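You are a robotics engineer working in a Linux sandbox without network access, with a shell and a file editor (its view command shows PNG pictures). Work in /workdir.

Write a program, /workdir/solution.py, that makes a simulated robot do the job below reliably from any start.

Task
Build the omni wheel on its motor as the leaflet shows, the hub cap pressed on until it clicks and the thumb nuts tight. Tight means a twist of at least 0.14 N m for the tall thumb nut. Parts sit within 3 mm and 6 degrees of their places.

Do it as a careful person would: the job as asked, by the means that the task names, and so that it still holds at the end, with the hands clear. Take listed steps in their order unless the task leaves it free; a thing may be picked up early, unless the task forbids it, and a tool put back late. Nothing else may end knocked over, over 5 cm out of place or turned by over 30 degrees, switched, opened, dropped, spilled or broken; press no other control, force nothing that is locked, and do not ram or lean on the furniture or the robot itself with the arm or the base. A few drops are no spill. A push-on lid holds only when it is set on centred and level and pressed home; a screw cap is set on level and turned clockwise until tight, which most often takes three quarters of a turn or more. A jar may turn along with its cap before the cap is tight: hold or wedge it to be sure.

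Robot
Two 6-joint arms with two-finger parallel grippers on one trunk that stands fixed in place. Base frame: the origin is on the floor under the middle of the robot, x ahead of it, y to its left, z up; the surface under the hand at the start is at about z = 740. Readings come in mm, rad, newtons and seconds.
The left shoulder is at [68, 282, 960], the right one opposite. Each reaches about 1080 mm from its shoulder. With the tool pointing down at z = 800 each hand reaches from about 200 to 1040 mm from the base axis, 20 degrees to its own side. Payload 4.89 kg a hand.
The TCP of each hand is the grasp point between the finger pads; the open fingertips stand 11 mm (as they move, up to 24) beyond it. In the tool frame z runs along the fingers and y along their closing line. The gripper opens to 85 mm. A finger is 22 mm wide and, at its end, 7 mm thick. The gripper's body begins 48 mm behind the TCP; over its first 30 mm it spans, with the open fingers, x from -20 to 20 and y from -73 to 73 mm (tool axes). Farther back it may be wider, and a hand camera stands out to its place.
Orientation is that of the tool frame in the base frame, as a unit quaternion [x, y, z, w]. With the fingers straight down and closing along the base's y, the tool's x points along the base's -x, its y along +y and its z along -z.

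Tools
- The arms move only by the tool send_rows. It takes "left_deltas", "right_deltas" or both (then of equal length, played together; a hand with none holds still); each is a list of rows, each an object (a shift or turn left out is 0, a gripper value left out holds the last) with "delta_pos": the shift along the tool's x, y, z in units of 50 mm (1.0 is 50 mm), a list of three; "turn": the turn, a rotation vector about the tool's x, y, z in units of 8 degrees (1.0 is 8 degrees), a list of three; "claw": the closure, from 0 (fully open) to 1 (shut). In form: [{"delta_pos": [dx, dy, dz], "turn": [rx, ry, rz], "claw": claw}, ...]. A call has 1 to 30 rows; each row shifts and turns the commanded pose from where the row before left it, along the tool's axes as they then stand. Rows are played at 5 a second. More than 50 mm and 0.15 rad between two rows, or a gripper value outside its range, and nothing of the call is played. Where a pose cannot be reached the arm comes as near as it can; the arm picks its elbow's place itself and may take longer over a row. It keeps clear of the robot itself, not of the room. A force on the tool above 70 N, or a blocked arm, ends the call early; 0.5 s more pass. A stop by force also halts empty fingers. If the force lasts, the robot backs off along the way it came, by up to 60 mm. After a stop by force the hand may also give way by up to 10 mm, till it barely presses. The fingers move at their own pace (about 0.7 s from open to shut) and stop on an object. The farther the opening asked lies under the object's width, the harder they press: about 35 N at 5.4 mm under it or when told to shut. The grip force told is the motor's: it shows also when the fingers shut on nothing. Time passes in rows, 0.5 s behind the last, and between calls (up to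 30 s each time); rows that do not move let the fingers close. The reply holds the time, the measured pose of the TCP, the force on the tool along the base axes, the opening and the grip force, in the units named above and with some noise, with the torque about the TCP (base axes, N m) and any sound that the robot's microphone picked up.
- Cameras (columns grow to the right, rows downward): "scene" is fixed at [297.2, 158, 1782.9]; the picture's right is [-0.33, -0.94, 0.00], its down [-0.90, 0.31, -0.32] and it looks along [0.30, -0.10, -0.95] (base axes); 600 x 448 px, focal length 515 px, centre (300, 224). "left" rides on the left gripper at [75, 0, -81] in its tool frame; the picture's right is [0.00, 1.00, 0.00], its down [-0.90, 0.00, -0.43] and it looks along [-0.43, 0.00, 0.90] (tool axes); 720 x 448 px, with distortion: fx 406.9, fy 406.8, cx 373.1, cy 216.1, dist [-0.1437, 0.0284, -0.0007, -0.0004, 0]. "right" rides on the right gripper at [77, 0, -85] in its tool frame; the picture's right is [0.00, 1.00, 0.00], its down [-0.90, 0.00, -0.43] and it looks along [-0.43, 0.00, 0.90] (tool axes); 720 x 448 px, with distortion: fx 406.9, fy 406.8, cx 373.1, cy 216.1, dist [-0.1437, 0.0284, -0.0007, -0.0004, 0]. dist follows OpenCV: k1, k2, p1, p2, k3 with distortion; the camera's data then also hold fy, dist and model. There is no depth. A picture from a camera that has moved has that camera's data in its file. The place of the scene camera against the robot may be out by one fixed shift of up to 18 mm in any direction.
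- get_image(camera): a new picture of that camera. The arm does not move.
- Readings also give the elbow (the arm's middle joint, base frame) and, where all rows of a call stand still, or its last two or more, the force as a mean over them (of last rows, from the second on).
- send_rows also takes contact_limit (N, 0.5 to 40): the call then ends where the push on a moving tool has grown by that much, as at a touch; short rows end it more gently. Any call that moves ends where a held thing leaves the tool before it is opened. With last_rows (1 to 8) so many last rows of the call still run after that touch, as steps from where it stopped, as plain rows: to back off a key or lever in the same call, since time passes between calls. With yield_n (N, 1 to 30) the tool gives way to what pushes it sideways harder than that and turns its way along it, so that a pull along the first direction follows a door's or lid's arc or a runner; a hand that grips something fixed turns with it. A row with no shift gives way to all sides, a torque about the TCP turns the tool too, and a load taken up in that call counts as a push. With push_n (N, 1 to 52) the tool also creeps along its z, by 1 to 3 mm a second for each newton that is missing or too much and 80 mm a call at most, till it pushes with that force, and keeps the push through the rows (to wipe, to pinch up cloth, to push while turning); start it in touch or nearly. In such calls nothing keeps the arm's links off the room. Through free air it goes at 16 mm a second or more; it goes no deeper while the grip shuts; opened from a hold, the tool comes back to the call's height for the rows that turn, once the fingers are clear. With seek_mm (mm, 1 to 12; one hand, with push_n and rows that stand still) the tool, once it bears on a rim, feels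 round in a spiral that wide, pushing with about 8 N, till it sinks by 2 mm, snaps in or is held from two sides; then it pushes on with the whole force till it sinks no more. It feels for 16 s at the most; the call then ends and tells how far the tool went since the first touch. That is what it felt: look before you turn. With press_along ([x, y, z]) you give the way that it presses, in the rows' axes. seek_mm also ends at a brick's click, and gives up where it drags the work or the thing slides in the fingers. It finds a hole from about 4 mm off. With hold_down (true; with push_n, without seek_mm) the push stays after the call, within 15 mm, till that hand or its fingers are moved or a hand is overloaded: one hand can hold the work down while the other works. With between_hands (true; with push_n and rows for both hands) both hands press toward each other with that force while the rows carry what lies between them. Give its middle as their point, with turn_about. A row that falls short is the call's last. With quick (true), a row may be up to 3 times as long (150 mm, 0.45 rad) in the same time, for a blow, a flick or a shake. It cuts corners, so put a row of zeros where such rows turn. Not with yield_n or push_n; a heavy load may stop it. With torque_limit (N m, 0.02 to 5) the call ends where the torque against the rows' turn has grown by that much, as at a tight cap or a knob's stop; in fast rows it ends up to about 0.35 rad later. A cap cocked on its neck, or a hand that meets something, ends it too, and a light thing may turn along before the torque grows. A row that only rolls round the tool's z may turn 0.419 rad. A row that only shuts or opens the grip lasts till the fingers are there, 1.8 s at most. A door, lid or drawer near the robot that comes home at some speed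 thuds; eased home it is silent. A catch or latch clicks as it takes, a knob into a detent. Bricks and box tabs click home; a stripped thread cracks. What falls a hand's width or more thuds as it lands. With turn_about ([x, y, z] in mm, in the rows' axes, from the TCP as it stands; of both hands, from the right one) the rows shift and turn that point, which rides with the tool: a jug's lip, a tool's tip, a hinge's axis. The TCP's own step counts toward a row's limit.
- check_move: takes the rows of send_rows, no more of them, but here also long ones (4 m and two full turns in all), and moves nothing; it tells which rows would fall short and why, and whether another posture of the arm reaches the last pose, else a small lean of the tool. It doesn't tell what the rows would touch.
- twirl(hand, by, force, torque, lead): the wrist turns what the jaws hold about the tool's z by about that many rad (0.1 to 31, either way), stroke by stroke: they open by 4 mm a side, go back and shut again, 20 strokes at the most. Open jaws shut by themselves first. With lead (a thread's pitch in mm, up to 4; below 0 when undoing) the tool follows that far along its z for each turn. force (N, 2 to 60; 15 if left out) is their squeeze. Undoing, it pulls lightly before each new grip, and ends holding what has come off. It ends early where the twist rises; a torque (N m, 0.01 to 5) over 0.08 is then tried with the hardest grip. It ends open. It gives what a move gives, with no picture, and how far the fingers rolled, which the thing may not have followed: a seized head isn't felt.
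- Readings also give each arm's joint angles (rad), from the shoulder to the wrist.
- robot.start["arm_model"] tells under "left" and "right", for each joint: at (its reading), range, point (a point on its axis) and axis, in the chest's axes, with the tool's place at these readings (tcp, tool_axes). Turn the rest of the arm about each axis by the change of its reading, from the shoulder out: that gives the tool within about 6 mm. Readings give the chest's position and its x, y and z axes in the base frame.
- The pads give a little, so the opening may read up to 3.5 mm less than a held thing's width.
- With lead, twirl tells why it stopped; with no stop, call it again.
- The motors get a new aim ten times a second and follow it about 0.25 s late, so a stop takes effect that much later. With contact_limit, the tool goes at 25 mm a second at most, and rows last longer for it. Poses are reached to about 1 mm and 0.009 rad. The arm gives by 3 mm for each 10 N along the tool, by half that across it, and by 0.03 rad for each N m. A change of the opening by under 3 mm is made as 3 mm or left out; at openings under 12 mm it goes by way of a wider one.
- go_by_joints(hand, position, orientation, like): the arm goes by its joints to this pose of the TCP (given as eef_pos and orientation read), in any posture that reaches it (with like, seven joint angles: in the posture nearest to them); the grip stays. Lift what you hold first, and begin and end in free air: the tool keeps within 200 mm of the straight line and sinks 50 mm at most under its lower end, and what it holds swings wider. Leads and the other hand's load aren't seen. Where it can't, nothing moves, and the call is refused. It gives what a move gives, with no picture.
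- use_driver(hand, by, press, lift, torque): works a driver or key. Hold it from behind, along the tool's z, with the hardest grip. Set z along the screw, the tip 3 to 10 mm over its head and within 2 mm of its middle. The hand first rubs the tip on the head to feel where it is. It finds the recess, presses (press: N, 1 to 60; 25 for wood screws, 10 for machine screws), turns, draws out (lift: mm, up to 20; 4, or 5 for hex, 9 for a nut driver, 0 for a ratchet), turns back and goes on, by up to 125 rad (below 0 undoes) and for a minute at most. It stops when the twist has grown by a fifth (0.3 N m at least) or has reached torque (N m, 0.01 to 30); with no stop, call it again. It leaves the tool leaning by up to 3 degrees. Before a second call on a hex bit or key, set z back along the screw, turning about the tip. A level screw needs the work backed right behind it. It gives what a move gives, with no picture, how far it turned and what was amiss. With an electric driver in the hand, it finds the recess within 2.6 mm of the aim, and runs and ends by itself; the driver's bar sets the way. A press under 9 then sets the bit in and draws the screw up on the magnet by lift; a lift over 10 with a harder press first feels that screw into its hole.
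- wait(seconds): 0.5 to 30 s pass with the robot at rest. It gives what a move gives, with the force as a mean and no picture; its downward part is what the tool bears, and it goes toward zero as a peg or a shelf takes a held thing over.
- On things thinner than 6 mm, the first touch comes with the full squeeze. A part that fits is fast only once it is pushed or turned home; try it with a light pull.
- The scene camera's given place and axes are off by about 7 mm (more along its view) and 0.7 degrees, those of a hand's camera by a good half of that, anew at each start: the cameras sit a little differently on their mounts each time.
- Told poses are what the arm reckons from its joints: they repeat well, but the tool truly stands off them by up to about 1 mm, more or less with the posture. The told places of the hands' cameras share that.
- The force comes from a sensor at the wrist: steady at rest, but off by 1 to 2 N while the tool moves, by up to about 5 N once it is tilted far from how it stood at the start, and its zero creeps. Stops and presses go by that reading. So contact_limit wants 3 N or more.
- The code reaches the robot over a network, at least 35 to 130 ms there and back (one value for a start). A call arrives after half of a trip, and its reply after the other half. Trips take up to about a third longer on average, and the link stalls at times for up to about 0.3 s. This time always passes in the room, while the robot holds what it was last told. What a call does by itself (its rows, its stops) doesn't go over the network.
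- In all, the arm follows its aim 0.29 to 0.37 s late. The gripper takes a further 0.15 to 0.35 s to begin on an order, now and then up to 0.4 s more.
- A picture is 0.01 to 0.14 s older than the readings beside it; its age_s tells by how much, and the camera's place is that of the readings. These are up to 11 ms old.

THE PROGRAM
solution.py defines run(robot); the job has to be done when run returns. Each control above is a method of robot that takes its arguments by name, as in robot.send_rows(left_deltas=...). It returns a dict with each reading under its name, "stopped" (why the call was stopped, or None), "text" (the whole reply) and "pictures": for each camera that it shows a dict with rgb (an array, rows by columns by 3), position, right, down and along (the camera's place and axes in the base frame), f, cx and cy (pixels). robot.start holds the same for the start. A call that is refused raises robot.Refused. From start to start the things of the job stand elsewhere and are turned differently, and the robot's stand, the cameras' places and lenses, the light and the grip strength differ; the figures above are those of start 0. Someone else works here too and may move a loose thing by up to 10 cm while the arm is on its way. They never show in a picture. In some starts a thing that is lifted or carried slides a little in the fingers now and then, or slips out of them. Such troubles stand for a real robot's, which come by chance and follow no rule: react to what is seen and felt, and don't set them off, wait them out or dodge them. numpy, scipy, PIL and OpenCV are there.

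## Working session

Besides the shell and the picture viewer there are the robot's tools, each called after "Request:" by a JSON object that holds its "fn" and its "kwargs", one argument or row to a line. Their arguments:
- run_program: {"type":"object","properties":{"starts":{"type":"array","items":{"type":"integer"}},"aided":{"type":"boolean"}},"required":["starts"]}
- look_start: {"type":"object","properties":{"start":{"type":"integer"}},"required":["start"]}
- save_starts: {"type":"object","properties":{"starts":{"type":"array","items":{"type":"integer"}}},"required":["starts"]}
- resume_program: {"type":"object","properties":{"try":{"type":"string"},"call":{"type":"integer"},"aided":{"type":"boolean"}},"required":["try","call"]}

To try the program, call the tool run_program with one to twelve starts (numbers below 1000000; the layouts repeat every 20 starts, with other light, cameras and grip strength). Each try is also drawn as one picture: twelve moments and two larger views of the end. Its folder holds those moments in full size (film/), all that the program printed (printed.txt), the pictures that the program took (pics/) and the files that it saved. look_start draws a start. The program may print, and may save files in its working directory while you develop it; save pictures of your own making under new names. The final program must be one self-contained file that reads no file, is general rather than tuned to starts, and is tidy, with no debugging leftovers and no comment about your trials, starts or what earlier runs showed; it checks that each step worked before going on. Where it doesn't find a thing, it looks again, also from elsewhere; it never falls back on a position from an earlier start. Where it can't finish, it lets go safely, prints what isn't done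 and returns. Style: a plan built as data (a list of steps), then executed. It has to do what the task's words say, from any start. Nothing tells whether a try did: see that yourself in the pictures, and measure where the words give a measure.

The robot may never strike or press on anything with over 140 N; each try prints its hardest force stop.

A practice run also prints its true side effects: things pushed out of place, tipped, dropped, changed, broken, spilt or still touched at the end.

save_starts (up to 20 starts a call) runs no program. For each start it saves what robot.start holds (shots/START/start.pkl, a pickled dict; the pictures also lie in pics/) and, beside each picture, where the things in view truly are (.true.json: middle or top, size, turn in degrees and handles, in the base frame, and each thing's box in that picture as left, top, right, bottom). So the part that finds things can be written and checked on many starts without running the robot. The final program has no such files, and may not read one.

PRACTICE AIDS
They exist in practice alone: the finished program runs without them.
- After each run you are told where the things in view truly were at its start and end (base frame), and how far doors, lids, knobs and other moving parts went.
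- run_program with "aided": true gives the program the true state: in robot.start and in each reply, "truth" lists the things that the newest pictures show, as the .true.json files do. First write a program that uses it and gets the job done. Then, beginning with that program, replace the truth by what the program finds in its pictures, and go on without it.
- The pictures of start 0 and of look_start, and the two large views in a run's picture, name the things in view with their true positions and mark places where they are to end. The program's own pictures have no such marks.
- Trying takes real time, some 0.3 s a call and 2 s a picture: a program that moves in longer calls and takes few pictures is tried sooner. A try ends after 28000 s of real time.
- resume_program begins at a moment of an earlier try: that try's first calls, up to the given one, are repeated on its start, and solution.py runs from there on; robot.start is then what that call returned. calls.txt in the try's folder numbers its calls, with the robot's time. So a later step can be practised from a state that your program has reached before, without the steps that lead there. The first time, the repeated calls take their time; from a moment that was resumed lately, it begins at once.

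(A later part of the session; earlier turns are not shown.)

```bash
cd /workdir && ls && wc -l src/*.py && cat mk.sh && cat src/10_geometry.py src/20_shapes.py src/25_parts.py
```

```text
base.py
bundle.py
debug.py
dev.py
ed.py
ex1.py
ex2.py
ex3.py
ex4.py
lib.py
main_d.py
main_s.py
main_t.py
main_x.py
mk.sh
mkres.py
offl.py
pics
runs
shots
solution.py
src
src_old1
start0
t1.py
t2.py
t3.py
t4.py
t5.py
t6.py
t7.py
tmp
  106 src/10_geometry.py
   85 src/20_shapes.py
   45 src/25_parts.py
  188 src/30_vision.py
   95 src/40_finders.py
  110 src/45_kinds.py
  183 src/50_arm.py
  142 src/60_cell.py
   89 src/65_calibrate.py
  230 src/70_fetch.py
  191 src/80_steps.py
   65 src/90_plan.py
 1529 total
cd /workdir; cat src/*.py debug.py ${1:-main_t.py} > solution.py; python3 -c "import ast;ast.parse(open('solution.py').read())"; date
"""Builds the omni wheel on its motor.

Parts are found by fitting their known edges to the pictures of the hands' cameras. Each is carried
low to its seat, looked at in the fingers, lowered by touch and looked at again. PLAN, at the end,
lists the steps. Lengths are in mm and angles in degrees; a frame is a 4 x 4 matrix.
"""

import collections
import functools
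import itertools
import re

import cv2
import numpy as np
from scipy import ndimage, optimize
from scipy.spatial.transform import Rotation

# ---------------------------------------------------------------- frames

X, Y, Z = np.eye(3)


def shift(x=0.0, y=0.0, z=0.0):
    frame = np.eye(4)
    frame[:3, 3] = x, y, z
    return frame


def turn(axis, degrees):
    frame = np.eye(4)
    frame[:3, :3] = Rotation.from_rotvec(np.radians(degrees) * axis).as_matrix()
    return frame


def inverse(frame):
    return np.linalg.inv(frame)


def carry(frame, points):
    return np.asarray(points, float) @ frame[:3, :3].T + frame[:3, 3]


def nudge(frame, step):
    """The frame moved by step[:3] and turned about its own origin by step[3:], in base axes."""
    moved = frame.copy()
    moved[:3, :3] = Rotation.from_rotvec(step[3:]).as_matrix() @ frame[:3, :3]
    moved[:3, 3] += step[:3]
    return moved


def gap(frame, goal):
    """The step that nudges the frame onto the goal."""
    spin = Rotation.from_matrix(goal[:3, :3] @ frame[:3, :3].T).as_rotvec()
    return np.r_[goal[:3, 3] - frame[:3, 3], spin]


def heading(vector):
    return np.degrees(np.arctan2(vector[1], vector[0]))


def wrap(degrees, period=360.0):
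    return (degrees + period / 2) % period - period / 2


def lean(frame):
    """Degrees between the frame's z and straight up."""
    return angle_between(frame[:3, 2], Z)


def standing(frame):
    """Whether the frame's z is more upright, or upside down, than level."""
    return abs(frame[2, 2]) > 0.7


def raised(frame, rise):
    return shift(z=rise) @ frame


def upright(x, y, z, yaw=0.0):
    return shift(x, y, z) @ turn(Z, yaw)


def lying(x, y, z, yaw):
    """A frame whose z is level and points along yaw, and whose x points down."""
    return upright(x, y, z, yaw) @ turn(Y, 90)


def polar(radius, degrees, z=0.0):
    angle = np.radians(degrees)
    return np.stack(np.broadcast_arrays(radius * np.cos(angle), radius * np.sin(angle), z), -1)


def unit(vectors):
    return vectors / np.maximum(np.linalg.norm(vectors, axis=-1, keepdims=True), 1e-9)


def angle_between(a, b):
    return np.degrees(np.arccos(np.clip(unit(a) @ unit(b), -1, 1)))


def apart(a, b):
    """Level distance between two frames or points."""
    a, b = (np.asarray(v)[:2, 3] if np.ndim(v) == 2 else np.asarray(v)[:2] for v in (a, b))
    return float(np.hypot(*(a - b)))


# ---------------------------------------------------------------- shapes of the parts (mm)

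class Lathe:
    """A body of revolution about z: a profile of (z, radius), with visible rims at some corners."""

    def __init__(self, profile, rims, at=(0, 0, 0), sides=True, spacing=2.0):
        self.z, self.r = np.array(profile, float).T
        self.rims, self.at, self.sides, self.spacing = rims, np.array(at, float), sides, spacing

    def edges(self, eye):
        found = [ring(self.r[i], self.at + self.z[i] * Z, self.spacing) for i in self.rims]
        eye = eye - self.at
        for z0, z1, r0, r1 in zip(self.z, self.z[1:], self.r, self.r[1:]):
            if not self.sides or z1 - z0 < 1.5 * self.spacing:
                continue
            slope = (r1 - r0) / (z1 - z0)
            z = np.arange(z0 + self.spacing / 2, z1 - self.spacing / 4, self.spacing)
            cosine = (r0 + slope * (eye[2] - z0)) / max(np.hypot(*eye[:2]), 1e-6)
            if abs(cosine) < 0.98:
                for side in (-1, 1):
                    angle = heading(eye) + side * np.degrees(np.arccos(cosine))
                    points = self.at + polar(r0 + slope * (z - z0), angle, z)
                    found.append((points, np.tile(unit(polar(slope, angle, 1.0)), (len(z), 1))))
        return found

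    def holds(self, points):
        x, y, z = np.moveaxis(points - self.at, -1, 0)
        within = (z > self.z[0] + 0.1) & (z < self.z[-1] - 0.1)
        return within & (np.hypot(x, y) < np.interp(z, self.z, self.r) - 0.2)


class Lines:
    """Edges that are the same from everywhere and hide nothing."""

    def __init__(self, *pieces):
        self.pieces = list(pieces)

    def edges(self, eye):
        return self.pieces

    def holds(self, points):
        return np.zeros(points.shape[:-1], bool)


class Screen:
    """Another part, at its frame, that only hides things."""

    def __init__(self, shape, frame):
        self.body, self.back = shape.members[0], inverse(frame)

    def holds(self, points):
        return self.body.holds(carry(self.back, points))


class Shape:
    def __init__(self, *members, screens=()):
        self.members, self.screens = members, tuple(screens)

    def behind(self, screens):
        return Shape(*self.members, screens=self.screens + tuple(screens))

    def edges(self, eye):
        """Points and directions of the edges that can be seen from the eye, in the shape's frame."""
        pieces = [piece for member in self.members for piece in member.edges(eye)]
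        points, tangents = (np.concatenate(column) for column in zip(*pieces))
        sight = points[:, None] + unit(eye - points)[:, None] * np.arange(0.7, 90, 1.5)[:, None]
        hidden = np.zeros(len(points), bool)
        for body in self.members + self.screens:
            hidden |= body.holds(sight).any(axis=1)
        return points[~hidden], tangents[~hidden]


def ring(radius, centre, spacing=2.0, start=0.0, end=360.0):
    count = max(3, int(np.radians(end - start) * radius / spacing))
    angles = start + (np.arange(count) + 0.5) * (end - start) / count
    return np.asarray(centre, float) + polar(radius, angles), polar(1.0, angles + 90)


def line(a, b, frame=np.eye(4), spacing=2.0):
    a, b = carry(frame, [a, b])
    count = max(1, int(np.linalg.norm(b - a) / spacing) - 1)
    share = (np.arange(count) + 1.0) / (count + 1)
    return a + share[:, None] * (b - a), np.tile(unit(b - a), (count, 1))


TABLE = 740.0
PLATE_TOP, FLANGE_TOP, STUD_TOP, SHAFT_TOP = 9.0, 45.5, 109.8, 119.8
STUD_RING, STUD_ANGLES = 35.0, (0, 120, 240)
RIM, POCKET_FLOOR, POCKET_HALF = 73.4, 47.55, 19.95
ROLLER_RING, NOTCH_HALF, NOTCH_END, NOTCH_SINK = 62.0, 3.3, 26.6, 3.5
HOLE_RADIUS, BORE_RADIUS, BOSS_RADIUS, BOSS_HEIGHT = 3.28, 6.23, 18.0, 9.05
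ROLLER_RADIUS, ROLLER_HALF, AXLE_RADIUS, RACK_HEIGHT = 13.05, 18.8, 2.7, 17.8
CAP_RADIUS, CAP_HALF, CAP_DEPTH = 11.9, 6.6, 7.5
NUT_HALF, HEAD_RADIUS, HEAD_HALF, FOOT_RADIUS, NUT_LEAD_IN = 15.75, 10.65, 5.25, 9.5, 2.3


def disc_shape(face, first_pocket, notched):
    """A disc's top outline, holes and boss; its x axis points at a stud hole."""
    pieces = [ring(HOLE_RADIUS, polar(STUD_RING, angle, face), 1.0) for angle in STUD_ANGLES]
    pieces.append(ring(BORE_RADIUS, (face + BOSS_HEIGHT) * Z, 1.2))
    mouth = np.degrees(np.arcsin(POCKET_HALF / RIM))
    wall = [(POCKET_FLOOR, POCKET_HALF), (np.sqrt(RIM ** 2 - POCKET_HALF ** 2), POCKET_HALF)]
    if notched:
        near, far = ROLLER_RING - NOTCH_HALF, ROLLER_RING + NOTCH_HALF
        wall[1:1] = [(near, POCKET_HALF), (near, NOTCH_END), (far, NOTCH_END), (far, POCKET_HALF)]
    for angle in first_pocket + 60 * np.arange(6):
        pocket = upright(0, 0, face, angle)
        pieces.append(ring(RIM, face * Z, 2.5, angle + mouth + 1, angle + 59 - mouth))
        pieces.append(line((POCKET_FLOOR, -POCKET_HALF, 0), (POCKET_FLOOR, POCKET_HALF, 0), pocket, 2.5))
        pieces += [line((a[0], side * a[1], 0), (b[0], side * b[1], 0), pocket)
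                   for a, b in zip(wall, wall[1:]) for side in (-1, 1)]
    return Shape(Lathe([(face, BOSS_RADIUS), (face + BOSS_HEIGHT, BOSS_RADIUS)], [], sides=False), Lines(*pieces))


SHAFT = Lathe([(FLANGE_TOP, 5.95), (SHAFT_TOP - 1.5, 5.95), (SHAFT_TOP, 5.0)], [2])
STUDS = Shape(*[Lathe([(FLANGE_TOP, 2.85), (STUD_TOP, 2.85)], [1], polar(STUD_RING, angle))
                for angle in STUD_ANGLES], screens=[SHAFT])
MOTOR = Shape(Lines(*[line((62, -58, PLATE_TOP), (62, 58, PLATE_TOP), turn(Z, 90 * side), 3) for side in range(4)]),
              Lines(*[ring(3.8, polar(50 * np.sqrt(2), 45 + 90 * side, 15.5), 1.2) for side in range(4)]),
              Lathe([(10, 44), (38, 44), (38.01, 41.7), (FLANGE_TOP, 41.7)], [3], sides=False), SHAFT)

ROLLER_SHAPE = Shape(Lathe([(ROLLER_HALF * t, ROLLER_RADIUS - 2.5 * t * t) for t in np.linspace(-1, 1, 9)],
                           [0, 8], spacing=1.2))
CAP_SHAPE = Shape(Lathe([(-CAP_HALF, CAP_RADIUS), (CAP_HALF - 2, CAP_RADIUS), (CAP_HALF, 10.0)], [0, 2], spacing=1.2))
NUT_SHAPE = Shape(Lathe([(-NUT_HALF, FOOT_RADIUS), (2.6 - NUT_HALF, FOOT_RADIUS), (2.61 - NUT_HALF, 6.35),
                         (NUT_HALF - 2 * HEAD_HALF - 0.01, 6.35), (NUT_HALF - 2 * HEAD_HALF, HEAD_RADIUS),
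                         (NUT_HALF, HEAD_RADIUS)], [0, 1, 4, 5], spacing=1.2),
                  Lines(ring(3.1, NUT_HALF * Z, 1.2), ring(3.1, -NUT_HALF * Z, 1.2)))
```

```bash
cd /workdir && cat src/30_vision.py src/40_finders.py src/45_kinds.py
```

```text
# ---------------------------------------------------------------- pictures and fitting

WIDE = (12, 10, 8, 6, 4, 3, 2, 2, 2)


class Picture:
    """A picture with its camera's frame; a hand's picture also knows where its fingers are."""

    def __init__(self, data, tool=None, width=None, mount=np.eye(4)):
        self.rgb = np.asarray(data["rgb"], np.float32)
        self.soft = cv2.GaussianBlur(self.rgb, (0, 0), 0.7)
        self.focal = np.array([data["f"], data.get("fy", data["f"])], float)
        self.centre = np.array([data["cx"], data["cy"]], float)
        self.dist = np.array(data.get("dist", np.zeros(5)), float)
        self.told = camera_frame(data)
        self.frame = self.told @ mount
        self.tool, self.width = tool, width

    @property
    def eye(self):
        return self.frame[:3, 3]

    def grain(self):
        """The doubled direction of each sharp edge, as a complex number of size one at the most."""
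        across, down = (cv2.Sobel(self.soft, cv2.CV_32F, *order, scale=1 / 8) for order in ((1, 0), (0, 1)))
        doubled = ((across + 1j * down) ** 2).mean(-1)
        size = np.sqrt(np.abs(doubled)) + 1e-3
        sharp = np.maximum(size - 0.8 * cv2.GaussianBlur(size, (0, 0), 2.0), 0)
        return ndimage.gaussian_filter(doubled / size ** 2 * sharp / (sharp + 1.0), 0.6)

    def project(self, points):
        local = (np.asarray(points, float) - self.eye) @ self.frame[:3, :3]
        depth = np.maximum(local[..., 2], 1.0)
        x, y = (np.clip(local[..., i] / depth, -1.6, 1.6) for i in (0, 1))
        k1, k2, p1, p2, k3 = self.dist
        r2 = x * x + y * y
        scale = 1 + r2 * (k1 + r2 * (k2 + r2 * k3))
        u = x * scale + 2 * p1 * x * y + p2 * (r2 + 2 * x * x)
        v = y * scale + 2 * p2 * x * y + p1 * (r2 + 2 * y * y)
        return np.stack([u, v], -1) * self.focal + self.centre

    def sample(self, pixels, image=None):
        pixels = np.asarray(pixels, np.float32)
        image = self.soft if image is None else image
        return cv2.remap(image, pixels[..., 0], pixels[..., 1], cv2.INTER_CUBIC,
                         borderMode=cv2.BORDER_REPLICATE)

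    def table_colour(self):
        """The middling colour of the picture's light, nearly grey parts."""
        pixels = self.soft[::6, ::6].reshape(-1, 3)
        pixels = pixels[np.ptp(pixels, axis=1) <= 0.25 * pixels.max(axis=1)]
        if len(pixels) < 100:
            return np.full(3, 150.0)
        brightness = pixels.mean(axis=1)
        return np.median(pixels[brightness > 0.6 * np.percentile(brightness, 85)], axis=0)

    def shows(self, points, margin=4):
        """Which points lie in the picture and are not behind a finger."""
        pixels = self.project(points)
        inside = ((pixels > margin) & (pixels < np.array(self.rgb.shape[1::-1]) - 1 - margin)).all(-1)
        if self.tool is None:
            return inside
        into_tool = inverse(self.tool)
        eye = carry(into_tool, self.eye)
        way = carry(into_tool, points) - eye
        way = np.where(np.abs(way) < 1e-6, 1e-6, way)
        for low, high in finger_boxes(self.width):
            a, b = (low - eye) / way, (high - eye) / way
            enter, leave = np.minimum(a, b).max(-1), np.maximum(a, b).min(-1)
            inside &= ~((enter < leave) & (enter < 1) & (leave > 0))
        return inside


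def camera_frame(data):
    frame = np.eye(4)
    axes = np.array([data["right"], data["down"], data["along"]], float).T
    frame[:3, :3] = Rotation.from_matrix(axes).as_matrix()
    frame[:3, 3] = data["position"]
    return frame


def fingertip(width):
    """How far the fingertips stand beyond the TCP at this opening."""
    return np.sqrt(57.5 ** 2 - (width / 2 - 5.5) ** 2) - 33.0


def finger_boxes(width):
    tip, half = fingertip(width), width / 2
    boxes = [((-12.5, half - 1.2, tip - 40), (12.5, half + 9, tip + 1.2)),
             ((-15.0, half + 5, tip - 45), (15.0, half + 22, tip - 10)),
             ((-21.0, min(half, 12), -90), (21.0, 76, tip - 40))]
    mirrored = [((a[0], -b[1], a[2]), (b[0], -a[1], b[2])) for a, b in boxes]
    return [(np.array(a), np.array(b)) for a, b in boxes + mirrored]


def seen_edges(picture, shape, frame):
    """The shape's edge points in view, their pixels, the pixels' change per mm, and the edges' directions."""
    points, tangents = shape.edges(carry(inverse(frame), picture.eye))
    points, tangents = carry(frame, points), tangents @ frame[:3, :3].T
    seen = picture.shows(points)
    points, tangents = points[seen], tangents[seen]
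    pixels = picture.project(points)
    slopes = np.stack([picture.project(points + 0.1 * axis) - pixels for axis in (X, Y, Z)], -1) / 0.1
    return points, pixels, slopes, unit(np.einsum("nij,nj->ni", slopes, tangents))


def slide(picture, shape, frame, reach, axes=(X, Y)):
    """Slides the shape by up to reach mm along two axes to where its edges match best; gives the merit too."""
    _, pixels, slopes, along = seen_edges(picture, shape, frame)
    if len(pixels) < 30:
        return 0.0, frame
    plane = np.transpose(axes)
    scale = slopes.mean(0) @ plane
    span = int(min(reach * np.abs(scale).max(), 60)) + 1
    grain = np.pad(picture.grain, span)
    wanted = -(along[:, 0] - 1j * along[:, 1]) ** 2
    merit = sum((grain[v:v + 2 * span + 1, u:u + 2 * span + 1] * way).real
                for (u, v), way in zip(np.round(pixels).astype(int), wanted)) / len(pixels)
    down, across = np.unravel_index(merit.argmax(), merit.shape)
    step = np.linalg.lstsq(scale, [across - span, down - span], rcond=0.1)[0]
    return merit.max(), shift(*plane @ step) @ frame


def measure_edges(picture, shape, frame, reach):
    """Looks across each visible edge of the shape for the nearest strong step in the picture.

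    Gives the edge points, the change of their offset per mm of shift, the offsets of the steps
    (pixels) and the strength of each step.
    """
    points, pixels, slopes, along = seen_edges(picture, shape, frame)
    if not len(points):
        return points, points, np.zeros(0), np.zeros(0)
    across = along[:, ::-1] * [-1, 1]
    offsets = np.arange(-reach - 1, reach + 1.01, 0.5)
    track = pixels[:, None] + offsets[:, None] * across[:, None]
    profile = sum(picture.sample(track + side * along[:, None]) for side in (-1.2, 0, 1.2)) / 3
    step = np.linalg.norm(profile[:, 2:] - profile[:, :-2], axis=-1) / np.sqrt(3)
    offsets = offsets[1:-1]
    peak = (step[:, 1:-1] >= step[:, :-2]) & (step[:, 1:-1] > step[:, 2:])
    merit = np.sqrt(step[:, 1:-1]) * peak * np.exp(-0.5 * (offsets[1:-1] / reach) ** 2)
    best, rows = merit.argmax(axis=1) + 1, np.arange(len(points))
    before, top, after = (step[rows, best + i] for i in (-1, 0, 1))
    fine = 0.25 * (after - before) / np.maximum(2 * top - before - after, 1e-6)
    strength = np.where(peak.any(axis=1), top, 0.0)
    return points, np.einsum("ni,nij->nj", across, slopes), offsets[best] + np.clip(fine, -0.5, 0.5), strength


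def edge_weights(offset, strength, reach):
    return np.clip((strength - 1.5) / 5, 0, 1) / (1 + (offset / max(0.45, reach / 4)) ** 2) ** 2


def agreement(pictures, shape, frame, near=1.0):
    """The share of the shape's visible edges that the pictures bear out to within near pixels."""
    marks = [measure_edges(picture, shape, frame, 1.5 + near)[2:] for picture in pictures]
    offset, strength = (np.concatenate(column) for column in zip(*marks))
    return np.sum((np.abs(offset) < near) & (strength > 2.5)) / max(len(offset), 40)


def fit(pictures, shape, frame, slack, reaches=(8, 6, 4, 3, 2, 2, 2), axes=np.eye(3)):
    """The shape's frame that best explains the pictures' edges.

    slack tells how far it may stray from the given frame: along the axes and then about them.
    """
    start = frame
    springs = np.kron(np.eye(2), axes) / (np.asarray(slack, float) * np.repeat([1, np.radians(1)], 3))
    stiffness = springs @ springs.T
    for reach in reaches:
        rows, offsets, strengths = [], [], []
        for picture in pictures:
            points, slope, offset, strength = measure_edges(picture, shape, frame, reach)
            rows.append(np.c_[slope, np.cross(points - frame[:3, 3], slope)])
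            offsets.append(offset)
            strengths.append(strength)
        rows, offset, strength = (np.concatenate(column) for column in (rows, offsets, strengths))
        step = np.zeros(6)
        for loose in (2, 1, 1):
            weighted = rows.T * edge_weights(offset - rows @ step, strength, reach * loose)
            step = np.linalg.solve(weighted @ rows + stiffness, weighted @ offset + stiffness @ gap(frame, start))
        frame = nudge(frame, step)
    return frame


def off_sight(picture, frame, other):
    """How far one frame lies beside the line of sight to the other."""
    return np.linalg.norm(np.cross(frame[:3, 3] - other[:3, 3], unit(other[:3, 3] - picture.eye)))


# ---------------------------------------------------------------- rough finding

WORK_AREA = (230, 960, -560, 680)
HUES = {"orange": (17, 14, 0.55), "yellow": (47, 11, 0.5), "green": (140, 35, 0.3), "blue": (220, 16, 0.38)}


class Overhead:
    """What a picture shows of a level plane, at 1 mm a cell, with the table's colour taken out."""

    def __init__(self, picture, window, z):
        self.corner = np.array([window[0], window[2]], float)
        x, y = np.meshgrid(np.arange(*window[:2]), np.arange(*window[2:]), indexing="ij")
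        points = np.stack([x, y, np.full(x.shape, z)], -1)
        shown = picture.shows(points[::3, ::3], margin=1)
        self.valid = shown.repeat(3, 0).repeat(3, 1)[:x.shape[0], :x.shape[1]]
        self.rgb = np.maximum(picture.sample(picture.project(points)), 1) / picture.table_colour()
        self.grey = self.rgb.mean(-1)

    def coloured(self, colour):
        hue, saturation, value = np.moveaxis(cv2.cvtColor(self.rgb.astype(np.float32), cv2.COLOR_RGB2HSV), -1, 0)
        if colour == "white":
            return self.valid & (saturation < 0.25) & (value > 0.7)
        middle, spread, least = HUES[colour]
        return self.valid & (np.abs(wrap(hue - middle)) < spread) & (saturation > least) & (value > 0.15)

    def place(self, cell):
        return self.corner + cell


def window_about(point, reach):
    x, y = np.round(point[:2])
    return x - reach, x + reach, y - reach, y + reach


def ring_mean(image, inner, outer):
    distance = np.hypot(*np.mgrid[-outer:outer + 1, -outer:outer + 1])
    kernel = ((distance >= inner) & (distance <= outer)).astype(np.float32)
    return cv2.filter2D(image.astype(np.float32), -1, kernel / kernel.sum(), borderType=cv2.BORDER_REPLICATE)


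def peaks(score, least, spacing, count):
    cells = np.argwhere((score == ndimage.maximum_filter(score, 2 * spacing + 1)) & (score > least))
    chosen = []
    for cell in sorted(cells, key=lambda cell: -score[tuple(cell)]):
        if len(chosen) < count and all(np.hypot(*(cell - other)) > spacing for other in chosen):
            chosen.append(cell)
    return chosen


def spot_motor(picture, window):
    """A bright round flange in a dark surround."""
    view = Overhead(picture, window, TABLE + FLANGE_TOP)
    bright, dark = view.valid & (view.grey > 0.6), view.valid & (view.grey < 0.55)
    score = ring_mean(bright, 8, 39) ** 2 * ring_mean(dark, 44, 52)
    return [upright(*view.place(cell), TABLE) for cell in peaks(score, 0.25, 50, 3)]


def spot_disc(colour, thickness, picture, window, floor):
    """A dark bore and three dark holes in a face of that colour."""
    face = Overhead(picture, window, floor + thickness)
    boss = Overhead(picture, window, floor + thickness + BOSS_HEIGHT)
    bores = ring_mean(np.log(boss.grey), 8, 13) - ring_mean(np.log(boss.grey), 0, 4)
    bores *= boss.valid & (ring_mean(face.coloured(colour), 16, 44) > 0.55)
    holes = (ring_mean(np.log(face.grey), 5, 8) - ring_mean(np.log(face.grey), 0, 2)) * face.valid
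    holes = ndimage.maximum_filter(np.clip(holes, 0, 0.6), 3)
    yaws, found = np.arange(-60, 60), []
    for cell in peaks(bores, 0.25, 10, 12):
        at = cell + polar(STUD_RING, yaws[:, None] + STUD_ANGLES)[..., :2]
        darkness = np.sqrt(ndimage.map_coordinates(holes, np.moveaxis(at, -1, 0), order=1)).sum(1)
        yaw = yaws[ndimage.gaussian_filter1d(darkness, 2, mode="wrap").argmax()]
        found.append((darkness.max() * min(bores[tuple(cell)], 1.0), upright(*face.place(cell), floor, yaw)))
    return [frame for _, frame in sorted(found, key=lambda entry: -entry[0])[:2]]


def spot_patches(colour, radius, picture, window, floor):
    """Patches of that colour that are as large as a thing of that radius."""
    view = Overhead(picture, window, floor + radius)
    score = cv2.GaussianBlur(view.coloured(colour).astype(np.float32), (0, 0), 0.65 * radius)
    return [upright(*view.place(cell), floor) for cell in peaks(score, 0.5, int(1.4 * radius), 20)]


def spot_metal(picture, window, floor):
    """Small colourless patches with much detail in a plain surround."""
    view = Overhead(picture, window, floor + HEAD_RADIUS)
    tone = np.log(view.grey)
    detail = np.abs(cv2.GaussianBlur(tone, (0, 0), 1.0) - cv2.GaussianBlur(tone, (0, 0), 3.0))
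    dark = cv2.morphologyEx((view.grey < 0.5).astype(np.uint8), cv2.MORPH_OPEN, np.ones((11, 11), np.uint8))
    gaudy = ndimage.binary_opening(np.ptp(view.rgb, axis=-1) > 0.3 * view.rgb.max(-1), iterations=2)
    plain = ~ndimage.binary_dilation(dark | gaudy | ~view.valid, iterations=7)
    detail = np.minimum(detail, 0.08) * plain
    score = ring_mean(detail, 0, 15) - 1.5 * ring_mean(detail, 24, 34)
    cells = peaks(score * (ring_mean(plain, 0, 10) > 0.7), 0.012, 22, 10)
    return [upright(*view.place(cell), floor) for cell in cells]


# ---------------------------------------------------------------- the kinds of part and their seats

# The fingers hold width, come down at opening, and reach beyond a point at z = at on the part's axis.
# They shut on a round stretch of 2 * half in length or, with ends, on the two ends of the part.
Grip = collections.namedtuple("Grip", "width opening at half beyond ends")


class Kind:
    """A kind of loose part, with its axis along z.

    size is its radius and its lowest and highest z. rests are the ways in which it can rest on a
    floor, the usual one first. twins turn it so that it looks the same. It is seated with its first grip.
    """

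    def __init__(self, name, shape, spot, size, rests, twins, grips):
        self.name, self.shape, self.spot, self.size = name, shape, spot, size
        self.rests, self.twins, self.grips = rests, twins, grips
        self.round = len(twins) > len(STUD_ANGLES)
        radius, low, high = size
        self.hull = np.concatenate([polar(radius, np.arange(0, 360, 20), z) for z in (low, high)])

    def posts(self, frame):
        """Upright cylinders (x, y, radius, top) that cover the part."""
        radius, low, high = self.size
        if standing(frame):
            return [(*frame[:2, 3], radius, carry(frame, self.hull)[:, 2].max())]
        along = max(high - radius, 0) * np.array([-Z, 0 * Z, Z])
        return [(x, y, radius, z + radius) for x, y, z in carry(frame, along)]

    def rests_on_table(self, frame):
        return any(abs(frame[2, 3] - TABLE - rest[2, 3]) < 1 and abs(lean(frame) - lean(rest)) < 3
                   for rest in self.rests)


class Disc(Kind):
    def __init__(self, colour, face, level, first_pocket, notched):
        super().__init__(colour + " disc", disc_shape(face, first_pocket, notched),
                         functools.partial(spot_disc, colour, face), (RIM, 0, face + BOSS_HEIGHT),
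                         [np.eye(4)], [turn(Z, angle) for angle in STUD_ANGLES],
                         [Grip(2 * BOSS_RADIUS, 50, face + BOSS_HEIGHT / 2, BOSS_HEIGHT / 2, 3.5, False)])
        self.face = face
        self.seat = Seat(self, shift(z=level), None, SHAFT_TOP - level, (-1.5, 1.5), 11)
        self.pockets = [Seat(ROLLER, turn(Z, first_pocket + 60 * n) @ lying(ROLLER_RING, 0, face - NOTCH_SINK, 90),
                             self, 14, (-2.5, 2.5), 2) for n in range(6 if notched else 0)]

    def posts(self, frame):
        x, y, z = frame[:3, 3]
        return [(x, y, RIM, z + self.face), (x, y, BOSS_RADIUS, z + self.face + BOSS_HEIGHT)]


class Seat:
    """Where a part belongs: a frame on the disc that bears it, or on the motor.

    The part meets its seat entry mm above that frame, counts as seated within the heights of play,
    and may be put there by a hand that leans by up to lean degrees.
    """

    def __init__(self, kind, frame, disc, entry, play, lean):
        self.kind, self.frame, self.disc, self.entry, self.play, self.lean = kind, frame, disc, entry, play, lean


SPINS = [turn(Z, angle) for angle in range(0, 360, 15)]
FLIP = turn(X, 180)

ROLLER = Kind("roller", ROLLER_SHAPE, functools.partial(spot_patches, "orange", ROLLER_RADIUS),
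              (ROLLER_RADIUS, -ROLLER_HALF, ROLLER_HALF),
              [lying(0, 0, RACK_HEIGHT, 0), lying(0, 0, ROLLER_RADIUS, 0)],
              SPINS + [FLIP @ spin for spin in SPINS],
              [Grip(2 * ROLLER_HALF, 45.5, 0, ROLLER_HALF, -AXLE_RADIUS - 0.4, True),
               Grip(2 * ROLLER_RADIUS, 38, 0, ROLLER_HALF, 5, False)])
CAP = Kind("hub cap", CAP_SHAPE, functools.partial(spot_patches, "yellow", CAP_RADIUS - 1),
           (CAP_RADIUS, -CAP_HALF, CAP_HALF),
           [shift(z=CAP_HALF), lying(0, 0, CAP_RADIUS, 0), shift(z=CAP_HALF) @ FLIP], SPINS,
           [Grip(2 * CAP_RADIUS, 38, 0, CAP_HALF, 4.1, False)])
NUT = Kind("thumb nut", NUT_SHAPE, spot_metal, (HEAD_RADIUS, -NUT_HALF, NUT_HALF),
           [lying(0, 0, 10.0, 0) @ turn(Y, -2.7), shift(z=NUT_HALF), shift(z=NUT_HALF) @ FLIP], SPINS,
           [Grip(2 * HEAD_RADIUS, 34, NUT_HALF - HEAD_HALF, HEAD_HALF, 6, False),
            Grip(2 * NUT_HALF, 42, 0, NUT_HALF, 5, True)])

GREEN = Disc("green", 17.1, 45.9, 30, True)
WHITE = Disc("white", 27.2, 63.3, 0, True)
BLUE = Disc("blue", 11.8, 90.5, 0, False)
DISCS = (GREEN, WHITE, BLUE)

CAP_SEAT = Seat(CAP, shift(z=SHAFT_TOP - CAP_DEPTH + CAP_HALF), None, CAP_DEPTH, (-1.5, 3.5), 66)
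NUT_SEATS = [Seat(NUT, shift(*polar(STUD_RING, angle, STUD_TOP - NUT_LEAD_IN + NUT_HALF)), None,
                  NUT_LEAD_IN, (-8, 1.3), 66) for angle in STUD_ANGLES]


def recognise(picture, kind, window, floors=(TABLE,), least=0.6):
    """The frames of the parts of that kind that the picture shows in the window, the surest first."""
    attitudes = [turn(Z, yaw) @ rest for rest in kind.rests
                 for yaw in ([0] if standing(rest) else range(0, 180 if kind is ROLLER else 360, 12))]
    found = []
    for floor in floors:
        for spot in kind.spot(picture, window, floor):
            guesses = [slide(picture, kind.shape, spot @ attitude, 12) for attitude in attitudes]
            guesses = [guess for _, guess in sorted(guesses, key=lambda entry: -entry[0])[:4]]
            frames = [fit([picture], kind.shape, guess, (3, 3, 0.1, 0.3, 0.3, 8), (3, 2, 2, 2)) for guess in guesses]
            if len(floors) > 1:
                frames += [fit([picture], kind.shape, guess, (9, 9, 9, 12, 12, 12), WIDE) for guess in guesses]
            found.append(max(frames, key=lambda frame: slide(picture, kind.shape, frame, 0)[0]))
    shares = [agreement([picture], kind.shape, frame) for frame in found]
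    chosen = []
    for index in np.argsort(shares)[::-1]:
        if shares[index] > least and all(off_sight(picture, found[index], other) > 8 for other in chosen):
            chosen.append(found[index])
    return chosen
```

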